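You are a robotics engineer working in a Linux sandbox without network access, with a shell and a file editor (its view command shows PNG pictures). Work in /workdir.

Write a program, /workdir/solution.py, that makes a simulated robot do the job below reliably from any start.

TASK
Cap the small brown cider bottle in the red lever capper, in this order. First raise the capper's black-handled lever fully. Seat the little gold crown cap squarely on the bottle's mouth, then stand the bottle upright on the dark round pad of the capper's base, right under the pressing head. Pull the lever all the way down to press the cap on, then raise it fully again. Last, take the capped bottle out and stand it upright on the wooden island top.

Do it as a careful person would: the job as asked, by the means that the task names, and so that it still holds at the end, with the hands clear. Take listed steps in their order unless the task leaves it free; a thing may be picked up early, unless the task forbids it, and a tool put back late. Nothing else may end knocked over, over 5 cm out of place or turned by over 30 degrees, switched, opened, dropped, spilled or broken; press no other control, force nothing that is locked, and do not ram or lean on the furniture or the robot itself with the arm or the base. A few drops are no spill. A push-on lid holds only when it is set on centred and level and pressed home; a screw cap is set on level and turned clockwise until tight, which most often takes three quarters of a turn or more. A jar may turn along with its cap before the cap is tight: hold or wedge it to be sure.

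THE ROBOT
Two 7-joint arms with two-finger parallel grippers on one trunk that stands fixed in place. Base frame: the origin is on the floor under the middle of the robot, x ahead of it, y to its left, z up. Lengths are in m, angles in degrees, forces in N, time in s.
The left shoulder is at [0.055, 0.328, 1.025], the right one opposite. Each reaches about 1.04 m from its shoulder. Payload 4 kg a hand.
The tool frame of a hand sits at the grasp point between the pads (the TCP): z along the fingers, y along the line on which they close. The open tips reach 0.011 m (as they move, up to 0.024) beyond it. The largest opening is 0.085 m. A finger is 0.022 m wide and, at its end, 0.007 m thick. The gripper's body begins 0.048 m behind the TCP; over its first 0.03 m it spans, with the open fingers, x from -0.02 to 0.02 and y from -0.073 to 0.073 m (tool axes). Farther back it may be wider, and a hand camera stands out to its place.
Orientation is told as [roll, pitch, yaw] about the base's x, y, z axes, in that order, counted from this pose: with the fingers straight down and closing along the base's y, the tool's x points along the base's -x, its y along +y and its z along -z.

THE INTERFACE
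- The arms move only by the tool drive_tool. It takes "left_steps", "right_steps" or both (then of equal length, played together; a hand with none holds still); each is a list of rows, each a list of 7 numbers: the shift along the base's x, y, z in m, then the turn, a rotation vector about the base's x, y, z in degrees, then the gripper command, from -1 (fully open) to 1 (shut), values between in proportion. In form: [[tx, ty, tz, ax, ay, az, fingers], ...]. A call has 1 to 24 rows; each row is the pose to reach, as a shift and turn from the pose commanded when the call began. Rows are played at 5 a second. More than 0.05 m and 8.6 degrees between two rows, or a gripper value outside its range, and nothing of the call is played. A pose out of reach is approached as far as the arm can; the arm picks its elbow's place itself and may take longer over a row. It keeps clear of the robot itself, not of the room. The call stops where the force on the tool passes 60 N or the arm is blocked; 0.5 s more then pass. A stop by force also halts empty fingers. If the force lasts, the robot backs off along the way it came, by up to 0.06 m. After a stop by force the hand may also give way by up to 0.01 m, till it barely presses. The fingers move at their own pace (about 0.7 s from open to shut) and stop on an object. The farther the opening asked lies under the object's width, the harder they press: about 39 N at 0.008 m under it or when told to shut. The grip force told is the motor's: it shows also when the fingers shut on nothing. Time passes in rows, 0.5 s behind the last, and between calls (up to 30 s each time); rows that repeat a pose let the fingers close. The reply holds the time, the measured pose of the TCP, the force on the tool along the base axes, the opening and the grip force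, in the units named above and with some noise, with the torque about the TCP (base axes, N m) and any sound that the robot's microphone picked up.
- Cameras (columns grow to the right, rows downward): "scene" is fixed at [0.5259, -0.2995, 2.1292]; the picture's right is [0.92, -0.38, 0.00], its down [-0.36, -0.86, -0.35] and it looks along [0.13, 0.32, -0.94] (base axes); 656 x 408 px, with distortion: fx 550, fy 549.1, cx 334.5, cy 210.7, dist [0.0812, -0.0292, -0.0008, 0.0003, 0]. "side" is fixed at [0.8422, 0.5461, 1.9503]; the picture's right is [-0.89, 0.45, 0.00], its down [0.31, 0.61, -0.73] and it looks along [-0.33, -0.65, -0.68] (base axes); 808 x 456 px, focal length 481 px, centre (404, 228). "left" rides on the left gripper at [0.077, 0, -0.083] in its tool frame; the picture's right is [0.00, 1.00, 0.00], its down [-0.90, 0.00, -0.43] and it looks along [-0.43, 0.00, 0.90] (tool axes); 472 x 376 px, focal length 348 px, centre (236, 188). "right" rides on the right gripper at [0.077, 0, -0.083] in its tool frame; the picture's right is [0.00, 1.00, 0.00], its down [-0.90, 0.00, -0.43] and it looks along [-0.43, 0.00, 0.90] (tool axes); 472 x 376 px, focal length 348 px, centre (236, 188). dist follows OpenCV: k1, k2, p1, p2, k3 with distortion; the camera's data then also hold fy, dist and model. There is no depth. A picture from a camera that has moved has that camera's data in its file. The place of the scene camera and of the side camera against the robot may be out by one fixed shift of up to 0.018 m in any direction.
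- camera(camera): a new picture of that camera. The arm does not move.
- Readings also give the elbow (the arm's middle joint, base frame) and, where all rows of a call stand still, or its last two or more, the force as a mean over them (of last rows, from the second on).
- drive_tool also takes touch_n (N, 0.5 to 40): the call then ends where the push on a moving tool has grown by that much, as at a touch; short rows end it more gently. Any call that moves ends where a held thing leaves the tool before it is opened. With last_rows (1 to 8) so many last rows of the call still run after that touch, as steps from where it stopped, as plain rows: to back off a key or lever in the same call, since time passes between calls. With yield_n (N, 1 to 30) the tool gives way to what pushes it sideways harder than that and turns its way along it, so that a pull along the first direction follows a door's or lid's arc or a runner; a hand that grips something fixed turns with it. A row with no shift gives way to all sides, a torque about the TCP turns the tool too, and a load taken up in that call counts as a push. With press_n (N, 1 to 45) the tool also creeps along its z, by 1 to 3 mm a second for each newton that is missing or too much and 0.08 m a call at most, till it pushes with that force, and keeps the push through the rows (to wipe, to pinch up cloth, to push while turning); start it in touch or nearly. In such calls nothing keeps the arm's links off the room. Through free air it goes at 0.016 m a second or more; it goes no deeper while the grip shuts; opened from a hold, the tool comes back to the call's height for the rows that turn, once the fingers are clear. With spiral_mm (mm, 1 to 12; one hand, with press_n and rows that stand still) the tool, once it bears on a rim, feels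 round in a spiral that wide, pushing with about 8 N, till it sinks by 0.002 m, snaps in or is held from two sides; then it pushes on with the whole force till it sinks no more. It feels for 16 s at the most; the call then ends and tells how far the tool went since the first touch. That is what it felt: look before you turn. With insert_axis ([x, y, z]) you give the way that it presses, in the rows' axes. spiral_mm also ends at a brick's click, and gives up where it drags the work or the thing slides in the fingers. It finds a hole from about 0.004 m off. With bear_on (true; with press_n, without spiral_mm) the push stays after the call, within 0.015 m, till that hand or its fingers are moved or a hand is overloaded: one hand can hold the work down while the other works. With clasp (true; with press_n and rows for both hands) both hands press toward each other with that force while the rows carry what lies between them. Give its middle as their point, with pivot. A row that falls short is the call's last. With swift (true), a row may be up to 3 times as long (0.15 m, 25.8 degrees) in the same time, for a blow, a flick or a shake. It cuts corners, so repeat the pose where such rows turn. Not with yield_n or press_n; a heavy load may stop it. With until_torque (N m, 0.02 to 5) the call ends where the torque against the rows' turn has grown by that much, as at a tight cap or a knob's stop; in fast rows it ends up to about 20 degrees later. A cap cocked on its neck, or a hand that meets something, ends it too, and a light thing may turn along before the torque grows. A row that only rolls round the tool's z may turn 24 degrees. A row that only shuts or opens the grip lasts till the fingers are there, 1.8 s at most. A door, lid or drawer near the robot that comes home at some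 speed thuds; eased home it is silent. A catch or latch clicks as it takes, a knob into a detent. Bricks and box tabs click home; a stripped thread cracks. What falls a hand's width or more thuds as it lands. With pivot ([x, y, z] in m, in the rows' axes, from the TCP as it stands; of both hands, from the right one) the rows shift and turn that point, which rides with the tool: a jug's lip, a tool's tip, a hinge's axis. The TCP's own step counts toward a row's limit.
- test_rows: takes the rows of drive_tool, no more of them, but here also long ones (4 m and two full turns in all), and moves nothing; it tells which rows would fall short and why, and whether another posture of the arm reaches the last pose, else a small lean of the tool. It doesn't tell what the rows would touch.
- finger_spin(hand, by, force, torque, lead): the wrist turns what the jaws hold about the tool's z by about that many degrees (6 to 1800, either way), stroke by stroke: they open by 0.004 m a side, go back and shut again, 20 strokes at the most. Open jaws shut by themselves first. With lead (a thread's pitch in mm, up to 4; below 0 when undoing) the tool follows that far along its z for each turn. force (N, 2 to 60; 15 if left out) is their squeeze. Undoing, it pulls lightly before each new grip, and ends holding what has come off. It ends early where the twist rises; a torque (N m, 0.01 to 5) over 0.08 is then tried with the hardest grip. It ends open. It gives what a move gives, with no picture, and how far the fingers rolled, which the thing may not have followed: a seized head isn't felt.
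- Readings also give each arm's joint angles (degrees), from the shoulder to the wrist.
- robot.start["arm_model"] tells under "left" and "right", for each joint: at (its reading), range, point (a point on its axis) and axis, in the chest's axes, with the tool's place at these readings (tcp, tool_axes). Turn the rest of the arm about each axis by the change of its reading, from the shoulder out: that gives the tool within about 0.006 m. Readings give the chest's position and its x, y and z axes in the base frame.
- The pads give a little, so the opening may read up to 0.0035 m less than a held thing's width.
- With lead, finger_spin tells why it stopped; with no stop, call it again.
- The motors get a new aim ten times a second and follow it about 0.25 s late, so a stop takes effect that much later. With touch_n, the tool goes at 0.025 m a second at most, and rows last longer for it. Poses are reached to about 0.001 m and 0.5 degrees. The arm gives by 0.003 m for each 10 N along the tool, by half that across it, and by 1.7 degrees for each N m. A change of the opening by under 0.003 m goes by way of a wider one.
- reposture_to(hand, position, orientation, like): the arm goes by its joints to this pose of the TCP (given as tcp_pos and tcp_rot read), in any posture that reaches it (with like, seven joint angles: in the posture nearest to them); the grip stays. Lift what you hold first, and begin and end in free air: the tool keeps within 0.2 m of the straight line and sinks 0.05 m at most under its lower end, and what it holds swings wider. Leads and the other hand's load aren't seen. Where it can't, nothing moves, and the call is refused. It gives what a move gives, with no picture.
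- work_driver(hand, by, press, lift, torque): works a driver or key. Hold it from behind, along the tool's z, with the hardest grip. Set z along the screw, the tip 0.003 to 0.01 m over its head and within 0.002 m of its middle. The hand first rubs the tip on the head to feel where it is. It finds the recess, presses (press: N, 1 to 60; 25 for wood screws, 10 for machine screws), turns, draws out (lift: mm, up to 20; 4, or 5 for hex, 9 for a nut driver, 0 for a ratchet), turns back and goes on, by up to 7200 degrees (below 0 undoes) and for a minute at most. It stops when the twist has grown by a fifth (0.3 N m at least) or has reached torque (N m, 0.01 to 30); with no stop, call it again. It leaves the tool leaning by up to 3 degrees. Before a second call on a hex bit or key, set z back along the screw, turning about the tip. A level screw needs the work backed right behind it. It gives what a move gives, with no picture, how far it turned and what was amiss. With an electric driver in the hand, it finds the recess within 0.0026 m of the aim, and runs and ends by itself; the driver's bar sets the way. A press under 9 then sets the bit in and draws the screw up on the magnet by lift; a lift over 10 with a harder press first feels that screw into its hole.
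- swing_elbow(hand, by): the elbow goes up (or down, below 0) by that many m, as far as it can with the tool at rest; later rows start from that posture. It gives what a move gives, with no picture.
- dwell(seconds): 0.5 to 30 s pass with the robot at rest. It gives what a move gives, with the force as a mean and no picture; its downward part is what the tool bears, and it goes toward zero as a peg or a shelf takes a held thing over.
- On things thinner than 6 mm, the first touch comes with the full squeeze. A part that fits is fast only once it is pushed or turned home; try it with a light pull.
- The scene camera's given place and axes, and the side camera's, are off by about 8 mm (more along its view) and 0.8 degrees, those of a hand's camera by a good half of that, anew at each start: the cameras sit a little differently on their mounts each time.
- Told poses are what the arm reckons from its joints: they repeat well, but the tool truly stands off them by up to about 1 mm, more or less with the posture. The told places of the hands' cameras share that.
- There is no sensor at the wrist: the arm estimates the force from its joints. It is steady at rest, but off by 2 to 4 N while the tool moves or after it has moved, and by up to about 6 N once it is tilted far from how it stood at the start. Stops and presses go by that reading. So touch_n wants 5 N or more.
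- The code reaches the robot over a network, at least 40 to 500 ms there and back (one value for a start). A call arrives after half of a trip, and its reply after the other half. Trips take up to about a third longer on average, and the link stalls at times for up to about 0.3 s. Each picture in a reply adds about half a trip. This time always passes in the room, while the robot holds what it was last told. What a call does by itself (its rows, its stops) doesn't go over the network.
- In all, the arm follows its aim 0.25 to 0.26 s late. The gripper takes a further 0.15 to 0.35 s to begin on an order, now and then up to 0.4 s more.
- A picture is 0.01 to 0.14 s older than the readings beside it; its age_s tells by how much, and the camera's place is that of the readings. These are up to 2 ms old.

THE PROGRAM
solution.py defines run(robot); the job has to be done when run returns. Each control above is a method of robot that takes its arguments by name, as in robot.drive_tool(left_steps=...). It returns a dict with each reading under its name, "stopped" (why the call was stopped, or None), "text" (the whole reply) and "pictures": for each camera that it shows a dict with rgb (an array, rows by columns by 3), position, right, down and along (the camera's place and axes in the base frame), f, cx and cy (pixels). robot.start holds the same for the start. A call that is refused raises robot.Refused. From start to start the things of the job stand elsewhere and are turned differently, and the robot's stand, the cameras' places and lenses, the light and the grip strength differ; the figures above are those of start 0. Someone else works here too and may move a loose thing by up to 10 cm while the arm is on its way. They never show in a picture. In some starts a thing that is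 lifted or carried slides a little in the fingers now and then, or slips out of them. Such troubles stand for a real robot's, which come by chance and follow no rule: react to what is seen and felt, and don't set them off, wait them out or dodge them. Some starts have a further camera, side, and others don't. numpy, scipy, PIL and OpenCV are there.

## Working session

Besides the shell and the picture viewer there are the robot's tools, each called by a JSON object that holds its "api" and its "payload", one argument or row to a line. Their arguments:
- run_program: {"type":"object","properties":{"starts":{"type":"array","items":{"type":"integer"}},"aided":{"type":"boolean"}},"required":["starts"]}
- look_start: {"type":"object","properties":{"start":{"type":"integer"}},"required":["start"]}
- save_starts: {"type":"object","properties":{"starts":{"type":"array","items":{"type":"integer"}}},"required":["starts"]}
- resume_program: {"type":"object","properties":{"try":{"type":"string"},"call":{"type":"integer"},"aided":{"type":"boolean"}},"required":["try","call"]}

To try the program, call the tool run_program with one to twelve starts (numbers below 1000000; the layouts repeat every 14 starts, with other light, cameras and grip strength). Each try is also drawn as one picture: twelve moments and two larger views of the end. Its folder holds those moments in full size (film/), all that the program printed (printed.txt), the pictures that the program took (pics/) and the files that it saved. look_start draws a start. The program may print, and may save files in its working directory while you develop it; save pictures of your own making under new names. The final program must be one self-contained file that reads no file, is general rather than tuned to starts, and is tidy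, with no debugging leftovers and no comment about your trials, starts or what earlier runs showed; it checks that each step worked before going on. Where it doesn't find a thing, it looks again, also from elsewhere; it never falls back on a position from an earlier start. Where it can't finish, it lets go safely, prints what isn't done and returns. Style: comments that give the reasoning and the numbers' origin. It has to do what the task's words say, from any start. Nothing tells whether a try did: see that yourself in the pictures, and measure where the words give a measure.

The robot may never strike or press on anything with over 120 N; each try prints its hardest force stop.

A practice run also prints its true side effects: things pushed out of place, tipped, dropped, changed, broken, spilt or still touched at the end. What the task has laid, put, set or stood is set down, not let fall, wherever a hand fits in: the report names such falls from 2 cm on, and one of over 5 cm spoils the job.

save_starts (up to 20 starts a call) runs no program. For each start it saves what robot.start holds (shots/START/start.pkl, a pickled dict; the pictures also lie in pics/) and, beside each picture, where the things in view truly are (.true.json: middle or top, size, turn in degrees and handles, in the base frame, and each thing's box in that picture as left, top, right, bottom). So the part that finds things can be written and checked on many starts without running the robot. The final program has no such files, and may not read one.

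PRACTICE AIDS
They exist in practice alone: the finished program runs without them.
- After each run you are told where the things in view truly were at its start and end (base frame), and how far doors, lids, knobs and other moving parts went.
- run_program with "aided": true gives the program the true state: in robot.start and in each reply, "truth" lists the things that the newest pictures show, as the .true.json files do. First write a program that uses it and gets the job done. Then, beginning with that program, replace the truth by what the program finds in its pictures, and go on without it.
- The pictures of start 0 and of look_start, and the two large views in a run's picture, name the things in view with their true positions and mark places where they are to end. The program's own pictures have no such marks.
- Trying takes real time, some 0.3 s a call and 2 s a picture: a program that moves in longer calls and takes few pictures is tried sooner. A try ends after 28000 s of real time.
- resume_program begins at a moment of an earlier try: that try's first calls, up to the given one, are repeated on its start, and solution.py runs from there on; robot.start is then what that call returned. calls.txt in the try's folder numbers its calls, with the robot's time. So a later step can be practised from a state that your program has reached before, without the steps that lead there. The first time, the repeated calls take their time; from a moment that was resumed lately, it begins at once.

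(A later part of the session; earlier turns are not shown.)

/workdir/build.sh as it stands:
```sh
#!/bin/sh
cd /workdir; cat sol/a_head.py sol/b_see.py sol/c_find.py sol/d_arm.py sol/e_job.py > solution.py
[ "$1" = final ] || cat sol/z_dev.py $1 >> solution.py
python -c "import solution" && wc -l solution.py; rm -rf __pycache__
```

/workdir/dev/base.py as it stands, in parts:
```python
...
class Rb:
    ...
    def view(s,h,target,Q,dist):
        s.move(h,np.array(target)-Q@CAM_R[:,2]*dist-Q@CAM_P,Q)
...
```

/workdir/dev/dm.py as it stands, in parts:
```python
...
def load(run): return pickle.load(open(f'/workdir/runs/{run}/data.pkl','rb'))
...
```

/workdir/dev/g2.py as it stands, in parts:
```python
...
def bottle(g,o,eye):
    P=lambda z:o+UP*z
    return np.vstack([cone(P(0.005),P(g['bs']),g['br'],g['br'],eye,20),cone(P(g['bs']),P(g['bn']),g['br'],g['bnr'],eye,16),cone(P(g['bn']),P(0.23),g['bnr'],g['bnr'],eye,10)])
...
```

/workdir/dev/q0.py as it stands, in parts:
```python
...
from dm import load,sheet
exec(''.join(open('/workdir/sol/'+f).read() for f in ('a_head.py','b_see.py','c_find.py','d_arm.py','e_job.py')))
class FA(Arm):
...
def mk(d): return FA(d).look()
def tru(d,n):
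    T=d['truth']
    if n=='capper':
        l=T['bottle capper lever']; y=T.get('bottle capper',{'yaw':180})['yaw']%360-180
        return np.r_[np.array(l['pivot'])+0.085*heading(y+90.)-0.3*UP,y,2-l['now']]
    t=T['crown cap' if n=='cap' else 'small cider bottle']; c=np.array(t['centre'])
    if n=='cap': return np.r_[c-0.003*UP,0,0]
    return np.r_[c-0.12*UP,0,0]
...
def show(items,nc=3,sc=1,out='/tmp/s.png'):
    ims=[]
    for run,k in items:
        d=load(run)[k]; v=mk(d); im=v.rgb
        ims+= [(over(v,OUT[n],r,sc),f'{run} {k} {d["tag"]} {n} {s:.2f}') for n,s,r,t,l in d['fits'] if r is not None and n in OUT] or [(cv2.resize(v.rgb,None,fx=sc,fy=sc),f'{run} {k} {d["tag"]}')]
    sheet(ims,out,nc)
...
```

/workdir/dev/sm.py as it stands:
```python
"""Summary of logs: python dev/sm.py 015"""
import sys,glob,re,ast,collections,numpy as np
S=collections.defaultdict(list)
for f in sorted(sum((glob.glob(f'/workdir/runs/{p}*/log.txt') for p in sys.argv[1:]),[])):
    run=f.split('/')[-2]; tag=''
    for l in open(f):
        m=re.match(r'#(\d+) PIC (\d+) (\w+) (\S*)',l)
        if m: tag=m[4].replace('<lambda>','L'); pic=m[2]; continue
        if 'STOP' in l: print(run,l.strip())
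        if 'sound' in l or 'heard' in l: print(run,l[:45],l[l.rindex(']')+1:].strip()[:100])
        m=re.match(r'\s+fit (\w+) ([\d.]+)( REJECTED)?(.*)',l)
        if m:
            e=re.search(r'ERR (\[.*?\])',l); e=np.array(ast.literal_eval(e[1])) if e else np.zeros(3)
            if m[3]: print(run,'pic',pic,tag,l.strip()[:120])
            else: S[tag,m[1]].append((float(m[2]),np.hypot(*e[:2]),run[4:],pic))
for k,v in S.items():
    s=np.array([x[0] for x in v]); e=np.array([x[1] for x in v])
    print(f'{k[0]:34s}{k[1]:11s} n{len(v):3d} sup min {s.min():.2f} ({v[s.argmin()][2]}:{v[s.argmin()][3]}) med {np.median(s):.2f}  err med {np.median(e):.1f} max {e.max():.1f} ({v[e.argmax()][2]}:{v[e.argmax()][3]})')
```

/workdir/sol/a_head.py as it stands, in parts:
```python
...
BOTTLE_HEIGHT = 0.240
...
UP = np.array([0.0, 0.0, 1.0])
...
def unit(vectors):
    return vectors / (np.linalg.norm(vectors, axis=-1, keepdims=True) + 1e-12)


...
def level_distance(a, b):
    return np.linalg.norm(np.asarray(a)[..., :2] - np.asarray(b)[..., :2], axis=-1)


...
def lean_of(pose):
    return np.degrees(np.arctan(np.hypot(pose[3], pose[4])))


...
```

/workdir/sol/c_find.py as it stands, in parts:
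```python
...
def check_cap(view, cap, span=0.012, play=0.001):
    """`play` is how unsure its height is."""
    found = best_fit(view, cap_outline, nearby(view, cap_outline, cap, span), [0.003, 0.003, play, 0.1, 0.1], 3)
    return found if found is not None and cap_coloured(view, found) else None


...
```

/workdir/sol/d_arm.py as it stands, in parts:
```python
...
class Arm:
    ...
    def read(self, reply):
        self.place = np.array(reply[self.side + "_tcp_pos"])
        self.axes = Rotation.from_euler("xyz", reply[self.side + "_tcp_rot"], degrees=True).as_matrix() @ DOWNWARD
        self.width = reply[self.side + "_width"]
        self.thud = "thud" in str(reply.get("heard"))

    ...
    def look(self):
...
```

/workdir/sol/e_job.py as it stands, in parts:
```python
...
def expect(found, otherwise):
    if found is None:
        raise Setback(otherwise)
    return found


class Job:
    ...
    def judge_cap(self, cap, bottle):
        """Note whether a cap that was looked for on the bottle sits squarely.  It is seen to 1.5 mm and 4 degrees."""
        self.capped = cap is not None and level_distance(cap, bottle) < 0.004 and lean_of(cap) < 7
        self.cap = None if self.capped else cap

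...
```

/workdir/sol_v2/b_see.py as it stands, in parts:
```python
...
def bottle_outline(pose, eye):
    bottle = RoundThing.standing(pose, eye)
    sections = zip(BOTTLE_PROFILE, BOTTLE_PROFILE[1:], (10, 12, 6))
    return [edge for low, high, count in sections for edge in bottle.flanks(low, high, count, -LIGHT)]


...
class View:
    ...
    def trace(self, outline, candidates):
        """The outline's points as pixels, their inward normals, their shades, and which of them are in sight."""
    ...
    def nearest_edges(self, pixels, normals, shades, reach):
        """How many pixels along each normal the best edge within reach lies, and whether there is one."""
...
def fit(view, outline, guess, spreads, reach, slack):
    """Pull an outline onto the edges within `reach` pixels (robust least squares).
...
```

```bash
cd /workdir; python dev/sm.py 017; for s in 212 216; do echo == $s; grep -B14 -A3 "REJ" runs/017_start$s/log.txt | grep -v "^#.* t[0-9]" | cut -c1-150| head -24; done; for s in 203 212; do echo == $s;  grep "slide" runs/017_start$s/log.txt | awk '{printf "%s/%s/%s ", $3, $(NF-4), $NF}'; echo; done
```

```text
017_start212 pic 13 take_cap<seat_cap fit cap 0.09 REJECTED [551.6, 16.1, 858.5] [4.6, -16.2] ERR [0.6, 94.1, -1.5]
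017_start212 pic 30 straighten_bottle<put_bottle fit bottle 0.70 REJECTED [576.2, 188.7, 899.1] [-0.2, -0.3] ERR [-0.4, 0, 0]
017_start213 pic 12 take_cap<seat_cap fit cap 0.12 REJECTED [630.1, 1.4, 858.5] [5.8, -1.1] ERR [-12.9, 11.4, -1.5]
017_start213 pic 33 bring_bottle<put_bottle fit bottle 0.45 REJECTED [756.6, -92.9, 891.2] [0.4, 1.2] ERR [-11.8, 0, 0] slide -15.3
017_start216 pic 13 take_cap<seat_cap fit cap 0.10 REJECTED [601.4, 61.8, 860.7] [-4.0, -5.5] ERR [28.4, -93.2, 0.7]
017_start216 pic 16 finder<seek_cap fit cap 0.57 REJECTED [573.8, 151.4, 858.7] [0.0, 0.0] ERR [0.8, -3.6, -1.3]
017_start217 pic 12 take_cap<seat_cap fit cap 0.15 REJECTED [633.5, 25.9, 861.0] [22.5, 13.5] ERR [-25.5, -21.1, 1.0]
survey                            finger      n 16 sup min 0.91 (start217:0) med 0.97  err med 0.0 max 0.0 (start203:0)
locate_capper<survey              plate       n 12 sup min 0.96 (start205:2) med 0.97  err med 1.2 max 2.6 (start213:2)
L<survey                          front_edge  n  8 sup min 0.91 (start212:3) med 1.00  err med 0.0 max 0.0 (start203:3)
L<survey                          bottle      n 12 sup min 0.73 (start214:4) med 0.89  err med 3.1 max 6.9 (start214:4)
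L<raise_lever                     lever       n  8 sup min 0.68 (start214:5) med 0.72  err med 1.2 max 3.7 (start213:5)
locate_capper<watch_capper        plate       n 25 sup min 0.75 (start217:6) med 0.88  err med 2.7 max 9.2 (start214:34)
work_lever<raise_lever            lever       n 16 sup min 0.82 (start217:9) med 0.96  err med 1.0 max 2.0 (start215:9)
turn_lever<work_lever             lever       n 16 sup min 0.81 (start203:8) med 0.93  err med 1.0 max 2.8 (start213:8)
finder<seek_cap                   cap         n 12 sup min 0.83 (start214:10) med 0.93  err med 1.3 max 2.4 (start203:10)
take_cap<seat_cap                 cap         n 30 sup min 0.65 (start214:13) med 1.00  err med 0.6 max 1.4 (start213:17)
watch_cap<take_cap                cap         n  8 sup min 0.76 (start203:14) med 0.80  err med 0.8 max 1.1 (start214:14)
watch_cap<put_cap                 cap         n 24 sup min 0.73 (start212:23) med 0.84  err med 0.6 max 1.4 (start213:20)
watch_cap<put_cap                 mouth       n 16 sup min 0.96 (start214:16) med 0.98  err med 0.5 max 1.4 (start213:21)
put_cap<seat_cap                  cap         n  8 sup min 0.71 (start205:18) med 0.82  err med 0.5 max 0.9 (start213:23)
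inspect_bottle<carry_bottle       bottle      n 42 sup min 0.75 (start213:61) med 0.89  err med 2.2 max 6.6 (start217:46)
inspect_bottle<carry_bottle       cap         n 42 sup min 0.83 (start212:54) med 0.93  err med 0.7 max 4.0 (start217:46)
look_at_bottle<carry_bottle       bottle      n 42 sup min 0.54 (start217:57) med 0.89  err med 0.9 max 3.4 (start212:27)
take_bottle<carry_bottle          bottle      n 18 sup min 0.58 (start217:59) med 0.92  err med 0.4 max 1.0 (start213:49)
bring_bottle<put_bottle           bottle      n107 sup min 0.62 (start213:56) med 0.83  err med 0.6 max 14.0 (start213:50)
straighten_bottle<put_bottle      bottle      n 36 sup min 0.79 (start217:36) med 0.88  err med 0.3 max 2.3 (start212:86)
look_at_bottle<put_bottle         bottle      n 18 sup min 0.66 (start203:51) med 0.89  err med 1.1 max 2.9 (start214:51)
look_at_bottle<put_bottle         pad_rim     n  9 sup min 0.88 (start212:38) med 0.96  err med 0.6 max 1.6 (start213:39)
work_lever<press                  lever       n 16 sup min 0.71 (start217:54) med 0.95  err med 1.1 max 1.6 (start213:42)
look_at_bottle<carry_bottle       pad_rim     n 24 sup min 0.83 (start213:47) med 0.94  err med 0.9 max 1.8 (start217:58)
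straighten_bottle<bring_bottle    bottle      n  5 sup min 0.75 (start213:34) med 0.79  err med 0.6 max 1.6 (start217:64)
== 212
#33 PIC 11 left take_cap<seat_cap TRUE b[572. 194. 860.] 0 c[555.  19. 860.] 0
      fit cap 1.00 [555.5, 19.3, 858.6] [2.6, -0.4] ERR [0.5, 0.3, -1.4]
#35 PIC 12 left take_cap<seat_cap TRUE b[572. 194. 860.] 0 c[555.  19. 860.] 0
      fit cap 1.00 [554.9, 19.1, 858.4] [3.8, -0.7] ERR [-0.1, 0.1, -1.6]
#42 PIC 13 left take_cap<seat_cap TRUE b[572. 194. 860.] 0 c[551. -78. 860.] 0
      fit cap 0.09 REJECTED [551.6, 16.1, 858.5] [4.6, -16.2] ERR [0.6, 94.1, -1.5]
--
#95 PIC 26 right look_at_bottle<carry_bottle TRUE b[572. 194. 860.] 0 c[ 572.  194. 1100.] 0
      fit bottle 0.88 [571.9, 194.4, 860.4] [0.0, 0.0] ERR [-0.1, 0.4, 0.4]
#97 PIC 27 right look_at_bottle<carry_bottle TRUE b[572. 194. 860.] 0 c[ 572.  194. 1100.] 0
      fit bottle 0.77 [573.5, 197.0, 860.4] [0.0, 0.0] ERR [1.5, 3.0, 0.4]
#99 PIC 28 right take_bottle<carry_bottle TRUE b[572. 194. 860.] 0 c[ 572.  194. 1100.] 0
      fit bottle 1.00 [572.3, 193.9, 860.4] [0.0, 0.0] ERR [0.3, -0.1, 0.4]
#103 PIC 29 right bring_bottle<put_bottle TRUE b[572. 195. 905.] 0 c[ 572.  195. 1145.] 0
      fit bottle 0.85 [573.2, 194.2, 905.3] [-0.4, 0.3] ERR [0.3, 0, 0] slide -0.2
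#104 PIC 30 left straighten_bottle<put_bottle TRUE b[572. 195. 905.] 0 c[ 573.  195. 1145.] 0
      fit bottle 0.70 REJECTED [576.2, 188.7, 899.1] [-0.2, -0.3] ERR [-0.4, 0, 0]
#106 PIC 31 right bring_bottle<put_bottle TRUE b[599. 114. 904.] 0 c[ 600.  114. 1144.] 0
      fit bottle 0.80 [598.5, 114.5, 904.3] [0.5, -0.3] ERR [0.3, 0, 0] slide -1.5
== 216
#33 PIC 11 left take_cap<seat_cap TRUE b[650. 266. 860.] 0 c[605.  65. 860.] 0
      fit cap 1.00 [604.9, 64.6, 859.1] [0.2, -0.1] ERR [-0.1, -0.4, -0.9]
#35 PIC 12 left take_cap<seat_cap TRUE b[650. 266. 860.] 0 c[605.  65. 860.] 0
      fit cap 0.85 [604.3, 64.7, 859.7] [-0.6, -0.9] ERR [-0.7, -0.3, -0.3]
#42 PIC 13 left take_cap<seat_cap TRUE b[650. 266. 860.] 0 c[573. 155. 860.] 0
      fit cap 0.10 REJECTED [601.4, 61.8, 860.7] [-4.0, -5.5] ERR [28.4, -93.2, 0.7]
#50 PIC 14 right locate_capper<survey TRUE b[650. 266. 860.] 0 c[573. 155. 860.] 0
      fit plate 0.97 [730.3, -101.2, 858.7] [-0.2, 89.8] ERR [0.3, -0.2, -1.3]
#52 PIC 15 left <lambda><survey TRUE b[650. 266. 860.] 0 c[573. 155. 860.] 0
      fit bottle 0.96 [648.0, 265.3, 858.7] [0.0, 0.0] ERR [-2.0, -0.7, -1.3]
#56 PIC 16 left finder<seek_cap TRUE b[650. 266. 860.] 0 c[573. 155. 860.] 0
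      fit cap 0.57 REJECTED [573.8, 151.4, 858.7] [0.0, 0.0] ERR [0.8, -3.6, -1.3]
#58 PIC 17 left finder<seek_cap TRUE b[650. 266. 860.] 0 c[573. 155. 860.] 0
      fit cap 0.90 [572.4, 154.4, 858.7] [0.0, 0.0] ERR [-0.6, -0.6, -1.3]
== 203
1.00/[-0.3,/-0.9 0.96/[0.1,/-0.5 0.83/[-0.3,/-0.9 0.96/[0.4,/-0.7 0.83/[1.6,/0.4 0.96/[-0.3,/-1.2 0.91/[0.8,/-1.1 0.83/[1.7,/0.5 0.78/[1.1,/-0.3 0.83/[-0.4,/-1.2 0.83/[0.5,/-0.2 0.91/[-0.4,/-1.2 
== 212
0.85/[0.3,/-0.2 0.80/[0.3,/-1.5 0.80/[0.2,/-1.5 0.76/[0.0,/-1.2 0.80/[0.3,/-1.0 0.85/[0.8,/-1.2 0.80/[0.1,/-0.6 0.80/[-0.0,/-0.6 0.76/[-0.2,/-0.5 0.71/[-0.6,/-0.7 0.76/[-0.5,/-0.6 0.80/[0.8,/-3.9 0.76/[-2.6,/-3.3 0.80/[0.1,/-0.9 0.76/[-0.9,/-1.0 0.89/[0.2,/-0.5 0.85/[0.0,/-0.8 0.85/[-0.6,/-0.8 0.80/[-0.3,/-0.6 0.80/[0.6,/-0.6 0.80/[0.3,/-0.3 0.71/[-0.3,/-0.7 0.76/[-0.1,/-0.8 0.89/[1.9,/-4.8 
```

```bash
cd /workdir; cat > dev/lg.py <<'E'
"""Compact log: python dev/lg.py RUN first last"""
import sys,re
run,a,b=sys.argv[1],int(sys.argv[2]),int(sys.argv[3]); pic=-1; line=''
for l in open(f'/workdir/runs/{run}/log.txt'):
    m=re.match(r'#(\d+) PIC (\d+) (\w+) (\S*)(?: TRUE (.*))?',l)
    if m:
        if line: print(line)
        pic=int(m[2]); line=f"{pic}{m[3][0]} {m[4].replace('_bottle','_b')[:22]} {re.sub(r'[.]','',m[5] or '')}" if a<=pic<=b else ''
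    elif line and l.startswith('      fit'):
        m=re.match(r'\s+fit (\w+) ([\d.]+)( REJECTED)?.*?(ERR.*)?$',l); line+=f" | {m[1]} {m[2]}{' REJ' if m[3] else ''} {(m[4] or '')[4:].replace(' ','')}"
    elif line and ('STOP' in l or 'heard' in l): line+=' !!'+l.strip()[-40:]
print(line)
E
python dev/lg.py 017_start212 36 90; echo; python dev/lg.py 017_start217 42 60
```

```text
36r bring_b<put_b b[ 729 -143  903] 0 c[ 729 -143 1143] 0 | bottle 0.85 [0.8,0,0]slide-1.2
37l straighten_b<put_b b[ 729 -143  903] 0 c[ 730 -143 1143] 0 | bottle 0.88 [-0.1,0,0]
38r look_at_b<put_b b[ 728 -142  880] 0 c[ 729 -142 1120] 0 | bottle 1.00 [1.7,-0.7,0.4] | pad_rim 0.88 [-0.3,0.3,0.4]
39r inspect_b<carry_b b[ 728 -142  880] 0 c[ 729 -142 1120] 0 | bottle 0.77 [-3.0,0.9,0.4] | cap 0.88 [0.7,0.1,-1.2]
40l finder<free_spot b[ 728 -142  880] 0 c[ 729 -142 1120] 0
41r inspect_b<carry_b b[ 728 -142  880] 0 c[ 729 -142 1120] 0 | bottle 0.82 [-1.9,0.7,0.4] | cap 0.94 [0.5,0.0,-0.8]
42r look_at_b<carry_b b[ 728 -142  880] 0 c[ 729 -142 1120] 0 | bottle 0.89 [0.4,-0.5,0.4] | pad_rim 0.86 [-1.1,1.0,0.4]
43r look_at_b<carry_b b[ 728 -142  880] 0 c[ 729 -142 1120] 0 | bottle 1.00 [1.7,-0.7,0.4] | pad_rim 0.88 [-0.5,0.3,0.4]
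44r take_b<carry_b b[ 728 -142  880] 0 c[ 729 -142 1120] 0 | bottle 1.00 [-0.1,-0.4,0.4]
45r bring_b<put_b b[ 728 -142  905] 0 c[ 729 -142 1145] 0 | bottle 0.80 [0.1,0,0]slide-0.6
46l straighten_b<put_b b[ 728 -142  905] 0 c[ 729 -142 1145] 0 | bottle 0.82 [-0.6,0,0]
47r bring_b<put_b b[ 681 -124  905] 0 c[ 682 -124 1145] 0 | bottle 0.80 [-0.0,0,0]slide-0.6
48r bring_b<put_b b[663 -45 905] 0 c[ 663  -45 1145] 0 | bottle 0.76 [-0.2,0,0]slide-0.5
49r bring_b<put_b b[644  37 905] 0 c[ 645   37 1145] 0 | bottle 0.71 [-0.6,0,0]slide-0.7
50r bring_b<put_b b[625 118 905] 0 c[ 625  118 1145] 0 | bottle 0.76 [-0.5,0,0]slide-0.6
51r bring_b<put_b b[608 200 901] 1 c[ 604  196 1141] 1 | bottle 0.80 [0.8,0,0]slide-3.9
52l straighten_b<put_b b[608 200 901] 1 c[ 604  196 1141] 1 | bottle 0.88 [-1.4,0,0]
53r look_at_b<put_b b[607 200 860] 0 c[ 606  201 1100] 0 | bottle 1.00 [1.1,1.2,0.4]
54r inspect_b<carry_b b[607 200 860] 0 c[ 606  201 1100] 0 | bottle 0.79 [-1.5,-1.5,0.4] | cap 0.83 [0.2,0.2,-0.9]
55r inspect_b<carry_b b[607 200 860] 0 c[ 606  201 1100] 0 | bottle 0.79 [-1.8,-1.7,0.4] | cap 0.83 [-0.4,-0.4,-0.5]
56r look_at_b<carry_b b[607 200 860] 0 c[ 606  201 1100] 0 | bottle 0.96 [1.3,1.5,0.4]
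57r look_at_b<carry_b b[607 200 860] 0 c[ 606  201 1100] 0 | bottle 1.00 [1.1,1.3,0.4]
58r take_b<carry_b b[607 200 860] 0 c[ 606  201 1100] 0 | bottle 0.81 [0.3,-0.8,0.4]
59r bring_b<put_b b[608 200 905] 0 c[ 606  201 1145] 0 | bottle 0.76 [-2.6,0,0]slide-3.3
60l straighten_b<put_b b[608 200 905] 0 c[ 607  201 1145] 0 | bottle 0.93 [-0.5,0,0]
61r bring_b<put_b b[626 119 904] 0 c[ 625  120 1144] 0 | bottle 0.80 [0.1,0,0]slide-0.9
62r bring_b<put_b b[646  37 905] 0 c[ 645   39 1145] 0 | bottle 0.76 [-0.9,0,0]slide-1.0
63r bring_b<put_b b[664 -45 904] 0 c[ 664  -43 1144] 0 | bottle 0.89 [0.2,0,0]slide-0.5
64r bring_b<put_b b[ 683 -125  904] 0 c[ 683 -123 1144] 0 | bottle 0.85 [0.0,0,0]slide-0.8
65l locate_capper<watch_ca b[ 683 -125  904] 0 c[ 683 -123 1144] 0 | plate 0.86 [0.2,0.7,0.4]
66r bring_b<put_b b[ 730 -144  905] 0 c[ 730 -142 1145] 0 | bottle 0.85 [-0.6,0,0]slide-0.8
67l straighten_b<put_b b[ 730 -144  904] 0 c[ 730 -142 1144] 0 | bottle 0.88 [-0.2,0,0]
68r look_at_b<put_b b[ 731 -144  880] 0 c[ 731 -142 1120] 0 | bottle 1.00 [1.1,-0.2,0.4] | pad_rim 0.96 [-0.2,0.4,0.4]
69r inspect_b<carry_b b[ 731 -144  880] 0 c[ 731 -142 1120] 0 | bottle 0.88 [-2.9,1.2,0.4] | cap 0.96 [0.2,0.2,-1.0]
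70l locate_capper<watch_ca b[ 731 -144  880] 0 c[ 731 -142 1120] 0 | plate 0.94 [0.9,0.8,0.4]
71r work_lever<press b[ 731 -144  880] 0 c[ 731 -142 1120] 0 | lever 0.98 [-0.2,-0.2,0.4]-0.1
72r turn_lever<work_lever b[ 731 -144  880] 0 c[ 731 -142 1120] 0 | lever 1.00 [-0.2,0.2,0.4]0.1
73r work_lever<press b[ 731 -144  880] 0 c[ 731 -142 1120] 0 | lever 0.96 [-0.2,-0.5,0.4]-0.0
74l finder<free_spot b[ 731 -144  880] 0 c[ 731 -142 1120] 0
75r inspect_b<carry_b b[ 731 -144  880] 0 c[ 731 -142 1120] 0 | bottle 0.82 [-2.8,0.9,0.4] | cap 0.98 [0.4,-0.1,-1.1]
76r look_at_b<carry_b b[ 731 -144  880] 0 c[ 731 -142 1120] 0 | bottle 0.88 [-0.2,0.1,0.4] | pad_rim 0.85 [-0.6,0.8,0.4]
77r look_at_b<carry_b b[ 731 -144  880] 0 c[ 731 -142 1120] 0 | bottle 1.00 [1.0,-0.3,0.4] | pad_rim 0.96 [-0.4,0.4,0.4]
78r take_b<carry_b b[ 731 -144  880] 0 c[ 731 -142 1120] 0 | bottle 1.00 [-0.7,-0.0,0.4]
79r bring_b<put_b b[ 730 -143  905] 0 c[ 731 -141 1145] 0 | bottle 0.80 [-0.3,0,0]slide-0.6
80l straighten_b<put_b b[ 730 -143  905] 0 c[ 731 -141 1145] 0 | bottle 0.80 [-1.2,0,0]
81r bring_b<put_b b[ 683 -126  904] 0 c[ 684 -124 1144] 0 | bottle 0.80 [0.6,0,0]slide-0.6
82r bring_b<put_b b[664 -45 905] 0 c[ 665  -43 1145] 0 | bottle 0.80 [0.3,0,0]slide-0.3
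83r bring_b<put_b b[645  36 905] 0 c[ 644   37 1145] 0 | bottle 0.71 [-0.3,0,0]slide-0.7
84r bring_b<put_b b[626 117 904] 0 c[ 625  119 1144] 0 | bottle 0.76 [-0.1,0,0]slide-0.8
85r bring_b<put_b b[609 201 898] 2 c[ 600  194 1138] 2 | bottle 0.89 [1.9,0,0]slide-4.8
86l straighten_b<put_b b[609 201 898] 2 c[ 600  194 1138] 2 | bottle 0.82 [-2.3,0,0]
87l straighten_b<put_b b[605 198 899] 0 c[ 602  198 1139] 0 | bottle 0.88 [-0.1,0,0]
88r look_at_b<put_b b[606 198 860] 0 c[ 604  195 1100] 0 | bottle 0.94 [1.1,1.0,0.4]
89r inspect_b<carry_b b[606 198 860] 0 c[ 604  195 1100] 0 | bottle 0.79 [-1.5,-1.8,0.4] | cap 0.85 [-0.4,0.2,-0.4]

42r inspect_b<carry_b b[862 -59 880] 0 c[ 863  -58 1120] 0 | bottle 0.77 [-6.0,2.1,3.6] | cap 0.94 [-3.2,1.4,1.3]
43r inspect_b<carry_b b[862 -59 880] 0 c[ 863  -58 1120] 0 | bottle 0.82 [-3.7,0.9,3.6] | cap 0.96 [-2.2,0.2,2.0]
44r look_at_b<carry_b b[862 -59 880] 0 c[ 863  -58 1120] 0 | bottle 0.71 [-1.9,0.3,3.6] | pad_rim 0.94 [-0.7,0.7,3.6]
45r look_at_b<carry_b b[862 -59 880] 0 c[ 863  -58 1120] 0 | bottle 0.83 [0.3,0.9,3.6] | pad_rim 0.96 [-1.1,1.2,3.6]
46r inspect_b<carry_b b[862 -59 880] 0 c[ 863  -58 1120] 0 | bottle 0.79 [-6.3,1.8,3.6] | cap 0.94 [-3.9,1.0,1.4]
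47r inspect_b<carry_b b[862 -59 880] 0 c[ 863  -58 1120] 0 | bottle 0.80 [-3.9,1.0,3.6] | cap 0.92 [-1.9,0.3,1.8]
48r look_at_b<carry_b b[862 -59 880] 0 c[ 863  -58 1120] 0 | bottle 0.89 [-0.9,0.2,3.6] | pad_rim 0.94 [-0.3,0.7,3.6]
49r look_at_b<carry_b b[862 -59 880] 0 c[ 863  -58 1120] 0 | bottle 0.83 [0.0,0.6,3.6] | pad_rim 0.96 [-1.2,0.9,3.6]
50r inspect_b<carry_b b[862 -59 880] 0 c[ 863  -58 1120] 0 | bottle 0.86 [-4.3,1.2,3.6] | cap 0.96 [-2.4,0.5,1.9]
51l locate_capper<watch_ca b[862 -59 880] 0 c[ 863  -58 1120] 0 | plate 0.80 [-2.1,4.3,3.6]
52r work_lever<press b[862 -59 880] 0 c[ 863  -58 1120] 0 | lever 0.79 [-1.2,-0.0,3.6]0.1
53r turn_lever<work_lever b[862 -59 880] 0 c[ 863  -58 1120] 0 | lever 1.00 [-1.2,-0.0,3.6]0.1
54r work_lever<press b[862 -59 880] 0 c[ 863  -58 1120] 0 | lever 0.71 [-1.2,0.3,3.6]0.1
55l finder<free_spot b[862 -59 880] 0 c[ 863  -58 1120] 0
56r inspect_b<carry_b b[862 -59 880] 0 c[ 863  -58 1120] 0 | bottle 0.89 [-3.1,0.0,3.6] | cap 0.96 [-1.7,-0.5,2.0]
57r look_at_b<carry_b b[862 -59 880] 0 c[ 863  -58 1120] 0 | bottle 0.54 [0.1,-0.1,3.6] | pad_rim 0.92 [-1.0,0.6,3.6]
58r look_at_b<carry_b b[862 -59 880] 0 c[ 863  -58 1120] 0 | bottle 0.80 [1.1,-0.3,3.6] | pad_rim 0.96 [-1.8,0.4,3.6]
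59r take_b<carry_b b[862 -59 880] 0 c[ 863  -58 1120] 0 | bottle 0.58 [0.2,-0.2,3.6]
60r bring_b<put_b b[863 -59 905] 0 c[ 863  -58 1145] 0 | bottle 0.67 [0.8,0,0]slide-2.7
```

```bash
cd /workdir; grep -h -m1 "fit plate" runs/01[4-7]*/log.txt | awk '{print $(NF)}' | tr -d ']' | sort -n | tr '\n' ' '; echo; cat > dev/q10.py <<'E'
from q0 import *
R=[]
for run in sorted(os.path.basename(p) for a in ('016','017') for p in glob.glob(f'/workdir/runs/{a}*')):
    D=load(run); out={}
    for k,d in enumerate(D):
        if d['tag'].startswith(('inspect_bottle','look_at_bottle','take_bottle')) and d['truth']['small cider bottle']['tilt']==0:
            v=mk(d); t=tru(d,'bottle'); r,s=fit(v,bottle_outline,t,[0.002,0,0,0,0][:0]+[0.005,0.005,0,0,0],6,0.0006)
            # sideways only
            los=unit((t[:3]-v.place)*[1,1,0]); side=np.cross(UP,los); t2=t.copy(); t2[:3]+=side*((r-t)[:3]@side)
            px,nm,sh,shown=v.trace(bottle_outline,t2); off,f=v.nearest_edges(px,nm,sh,3)
            P=np.vstack([p for p,_ in bottle_outline(t2,v.place)]); mm=-off*np.linalg.norm(P-v.place,axis=1)/v.focal*1e3; mm[~(f&shown)]=np.nan
            sec=[(0,10),(20,12),(44,6)]; prof=np.concatenate([(mm[a:a+n]+mm[a+n:a+2*n][::-1])/2 for a,n in sec])
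            key=d['tag'][:7]+str(round(float(level_distance(t,v.place)),1)); out.setdefault(key,[]).append(np.r_[prof,(r-t)[:3]@los*1e3])
    for k,v in out.items(): R.append((k,np.nanmedian(v,0)))
import warnings; warnings.simplefilter('ignore')
np.set_printoptions(linewidth=200,precision=2,suppress=True)
for key in sorted(set(k for k,_ in R)):
    a=np.array([v for k,v in R if k==key]); print(key,len(a),np.nanmedian(a,0)); print('   depth errs',a[:,-1])
E
cd dev; python q10.py 2>/dev/null
```

```text
-1.3 -1.0 -0.1 0.0 0.0 0.0 0.0 0.0 0.0 0.0 0.0 0.0 0.0 0.0 0.0 0.0 0.3 0.4 0.4 1.0 1.2 1.3 1.3 1.4 1.7 3.6 
inspect0.2 11 [-1.24 -0.8  -0.14  0.06 -0.45 -0.42 -0.29 -0.42 -0.48 -0.49 -0.4  -0.37 -0.39 -0.38 -0.37 -0.35 -0.3  -0.29 -0.31 -0.33 -0.29 -0.33 -0.09 -0.09 -0.15 -0.18 -0.36 -0.45 -1.3 ]
   depth errs [-1.56 -1.3  -0.33 -1.84  0.88 -2.19  0.02 -0.37 -1.49 -2.15  0.53]
look_at0.1 10 [-0.25 -0.03 -0.11  0.02  0.08 -0.   -0.13 -0.2  -0.18 -0.16 -0.06 -0.21 -0.18 -0.19 -0.1  -0.1  -0.26 -0.09 -0.15   nan   nan   nan   nan   nan   nan   nan   nan   nan  0.81]
   depth errs [ 3.2   1.34  0.96  0.4  -0.58  1.6  -0.41  0.61  0.98  0.65]
look_at0.2 11 [-0.1  -0.16 -0.24  0.03 -0.13 -0.09 -0.27 -0.34 -0.33 -0.35 -0.12 -0.14 -0.15 -0.13 -0.12 -0.11 -0.1  -0.05 -0.03 -0.03 -0.04 -0.05  0.04 -0.    0.03 -0.16 -0.21 -0.17  0.65]
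   depth errs [-0.12  1.04  0.65  0.42  1.31  0.57  1.91  1.36 -0.04  0.19  3.07]
take_bo0.1 11 [-0.15  0.08 -0.04  0.06  0.17  0.15  0.19 -0.02 -0.01 -0.21  0.02 -0.03 -0.09 -0.04 -0.05 -0.1  -0.1  -0.21 -0.15 -0.13   nan   nan   nan   nan   nan   nan   nan   nan -0.02]
   depth errs [-1.43  0.58 -0.02  0.01 -0.31 -0.36 -0.57 -0.17  0.25  0.23  0.52]
```

```bash
cd /workdir; grep -A7 "PIC 50 \|PIC 84 " runs/017_start212/log.txt | grep " t[0-9]" | cut -c1-170;  grep -B1 "PIC 4[5789] \|PIC 50 " runs/017_start212/log.txt | grep " t[0-9]" | cut -c1-170; python - <<'E'
import sys; sys.path.insert(0,'dev')
from q0 import *
show([('017_start212',k) for k in (52,86,85)])
E
for f in runs/017*/log.txt; do echo -n "${f:14:3}: "; grep -A1 "PIC.*bring_bottle" $f | grep -o "TRUE b\[[^]]*\] [0-9]*" | sed 's/[][.]/ /g' | awk '{printf "%d/%d ", $5-905, $6}'; echo; done
```

```text
#157 t181 r bring_bottle<put_bottle          [0.605  0.1962 0.9906] F [4.5, -3.4, -6.0] w 0.0596 J [49, 48, 15, 105, 18, -58, -19]
#160 t182 r stand_bottle<put_bottle          [0.6045 0.1958 0.9697] F [3.4, -2.2, -5.2] w 0.0596 J [49, 50, 16, 106, 16, -60, -19]
#254 t278 r bring_bottle<put_bottle          [0.6047 0.1963 0.9898] F [3.3, -3.6, -5.0] w 0.0596 J [50, 48, 18, 105, 17, -58, -20]
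#257 t280 r straighten_bottle<put_bottle     [0.6041 0.1961 0.9914] F [3.7, -2.4, -4.3] w 0.0596 J [50, 46, 18, 105, 19, -54, -21]
#146 t171 r bring_bottle<put_bottle          [ 0.7253 -0.1416  0.9906] F [4.8, 2.8, -7.5] w 0.0599 J [55, 49, 32, 110, -50, -48, 2]
#149 t173 r bring_bottle<put_bottle          [ 0.6779 -0.1241  0.9904] F [3.8, 3.1, -7.6] w 0.0599 J [61, 48, 31, 115, -54, -51, 3]
#151 t175 r bring_bottle<put_bottle          [ 0.6595 -0.0451  0.9902] F [3.6, 0.0, -6.5] w 0.0599 J [60, 46, 27, 119, -36, -56, -5]
#153 t177 r bring_bottle<put_bottle          [0.6414 0.035  0.99  ] F [4.2, 0.3, -6.9] w 0.0599 J [57, 45, 23, 118, -19, -59, -9]
#155 t179 r bring_bottle<put_bottle          [0.6229 0.1161 0.99  ] F [5.2, -1.6, -7.4] w 0.0599 J [54, 46, 20, 114, -2, -60, -14]
203: 
205: 
212: 
213: 
214: 
215: 
216: 
217: sed: -e expression #1, char 11: unterminated 's' command
sed: -e expression #1, char 11: unterminated 's' command
sed: -e expression #1, char 11: unterminated 's' command
sed: -e expression #1, char 11: unterminated 's' command
sed: -e expression #1, char 11: unterminated 's' command
sed: -e expression #1, char 11: unterminated 's' command
sed: -e expression #1, char 11: unterminated 's' command
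sed: -e expression #1, char 11: unterminated 's' command
```

View /tmp/s.png

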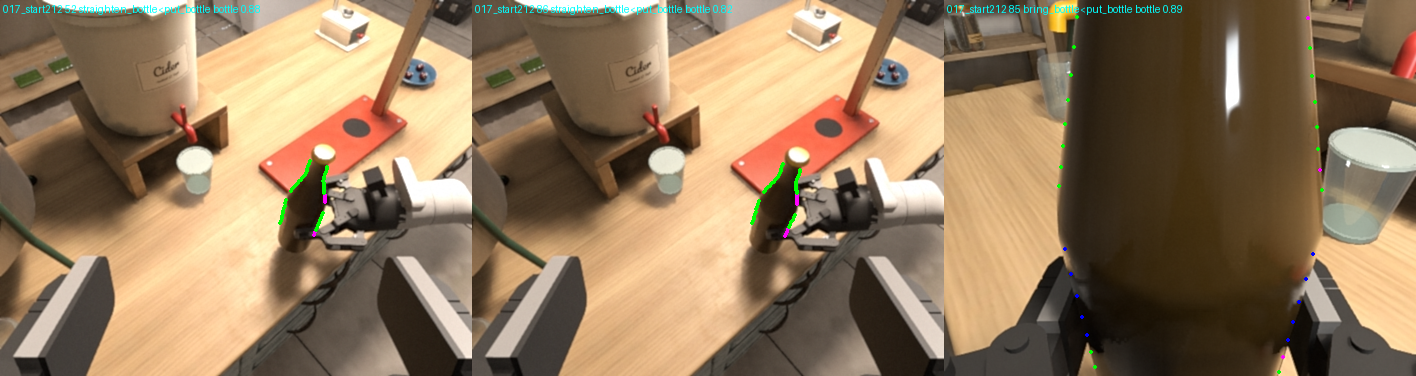

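```bash
cd /workdir; cat > dev/sl.py <<'E'
"""True slide (mm) and forward tilt of the held bottle, and true shift of the held cap."""
from q0 import *
for run in sorted(os.path.basename(p) for a in sys.argv[1:] for p in glob.glob(f'/workdir/runs/{a}*')):
    out=[]; ref=None; cref=None; any_=False
    for k,d in enumerate(load(run)):
        T=d['truth']
        if d['cam']=='right' and d['tag'].startswith(('take_bottle','bring_bottle')):
            c=np.array(T['small cider bottle']['centre']); ax=unit(np.array(T['small cider bottle mouth']['top'])-c); f=unit(d['axes'][:,2]*[1,1,0])
            rel=(c-d['place'])@d['axes']; h=(c-d['place'])[2]
            if d['tag'].startswith('take'): ref=h; out.append('|')
            else:
                s=(h-ref)*1e3; t=T['small cider bottle']['tilt']*np.sign(ax@f); out.append('.' if abs(s)<2 and abs(t)<1.5 else f'{s:.0f}/{t:.0f}')
        if d['tag'].startswith('watch_cap<'):
            t=T['crown cap']; rel=(np.array(t['centre'])-d['place'])@d['axes']*1e3
            if 'take_cap' in d['tag']: cref=rel
            out.append('c' if np.linalg.norm(rel-cref)<1.5 and t['tilt']<3 else f"c{np.linalg.norm(rel-cref):.0f}/{t['tilt']:.0f}")
    print(run,*out)
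E
cd dev; python sl.py 017
```

```text
017_start203 c c c c | . . . . . . | . . . . . .
017_start205 c c c c | . . . . . . | . . . . . .
017_start212 c c c2/2 c | . . . . . . | . . . . . -4/-1 | . . . . . . | . . . . . -7/-2
017_start213 c c c c | . . . . -3/0 -2/0 | . . . . . .
017_start214 c c c c2/0 | . . . . . . | . . . . . .
017_start215 c c c c | . . . . . . | . . . . . .
017_start216 c c c c | . . . . -2/0 . | . . . . . .
017_start217 c c2/2 c2/2 c2/2 | . . . . . . | . . -5/-1 -5/-1 -5/-1 -4/-1
```

```bash
cd /workdir; cat > dev/ed.py <<'E'
def sub(f,a,b):
    f='/workdir/sol/'+{'A':'a_head.py','B':'b_see.py','C':'c_find.py','D':'d_arm.py','E':'e_job.py','Z':'z_dev.py'}[f]
    s=open(f).read(); assert s.count(a)==1,(f,a,s.count(a)); open(f,'w').write(s.replace(a,b))
E
python - <<'E'
import sys; sys.path.insert(0,'dev')
from ed import sub
sub('E','''            cap = expect(check_cap(arm.look(), cap, play=0), "the cap did not stay on the mouth")
            self.judge_cap(cap, self.bottle)
''','''            view = arm.look()
            self.judge_cap(view, expect(check_cap(view, cap, play=0), "the cap did not stay on the mouth"), self.bottle)
''')
sub('E','''    def judge_cap(self, cap, bottle):
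        """Note whether a cap that was looked for on the bottle sits squarely.  It is seen to 1.5 mm and 4 degrees."""
        self.capped = cap is not None and level_distance(cap, bottle) < 0.004 and lean_of(cap) < 7
''','''    def judge_cap(self, view, cap, bottle):
        """Note whether a cap that was looked for on the bottle sits squarely.

        Its lean is seen to 4 degrees, and its place to 1.5 mm, but only across the line of sight.
        """
        mouth = bottle[:3] + BOTTLE_HEIGHT * UP
        self.capped = (cap is not None and lean_of(cap) < 7
                       and np.linalg.norm(np.cross(cap[:3] - mouth, unit(mouth - view.place))) < 0.004)
''')
sub('E','''        """A look at the whole bottle.  For its place the closer looks are better, unless it has clearly moved."""''',
'''        """A look at the whole bottle.  Its place is good to 7 mm only, so that counts only if it has clearly moved."""''')
sub('E','''        self.judge_cap(check_cap(view, bottle + np.r_[BOTTLE_HEIGHT * UP, 0, 0]), bottle)
        if level_distance(bottle, self.bottle) > 0.005:''','''        self.judge_cap(view, check_cap(view, bottle + np.r_[BOTTLE_HEIGHT * UP, 0, 0]), bottle)
        if level_distance(bottle, self.bottle) > 0.01:''')
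sub('C','''[0.1, 0.004, 0.004, 0.004], reach=4, least=0.7)''','''[0.1, 0.004, 0.004, 0.004], reach=4, least=0.62)''')
E
./build.sh
```

```text
1393 solution.py
```

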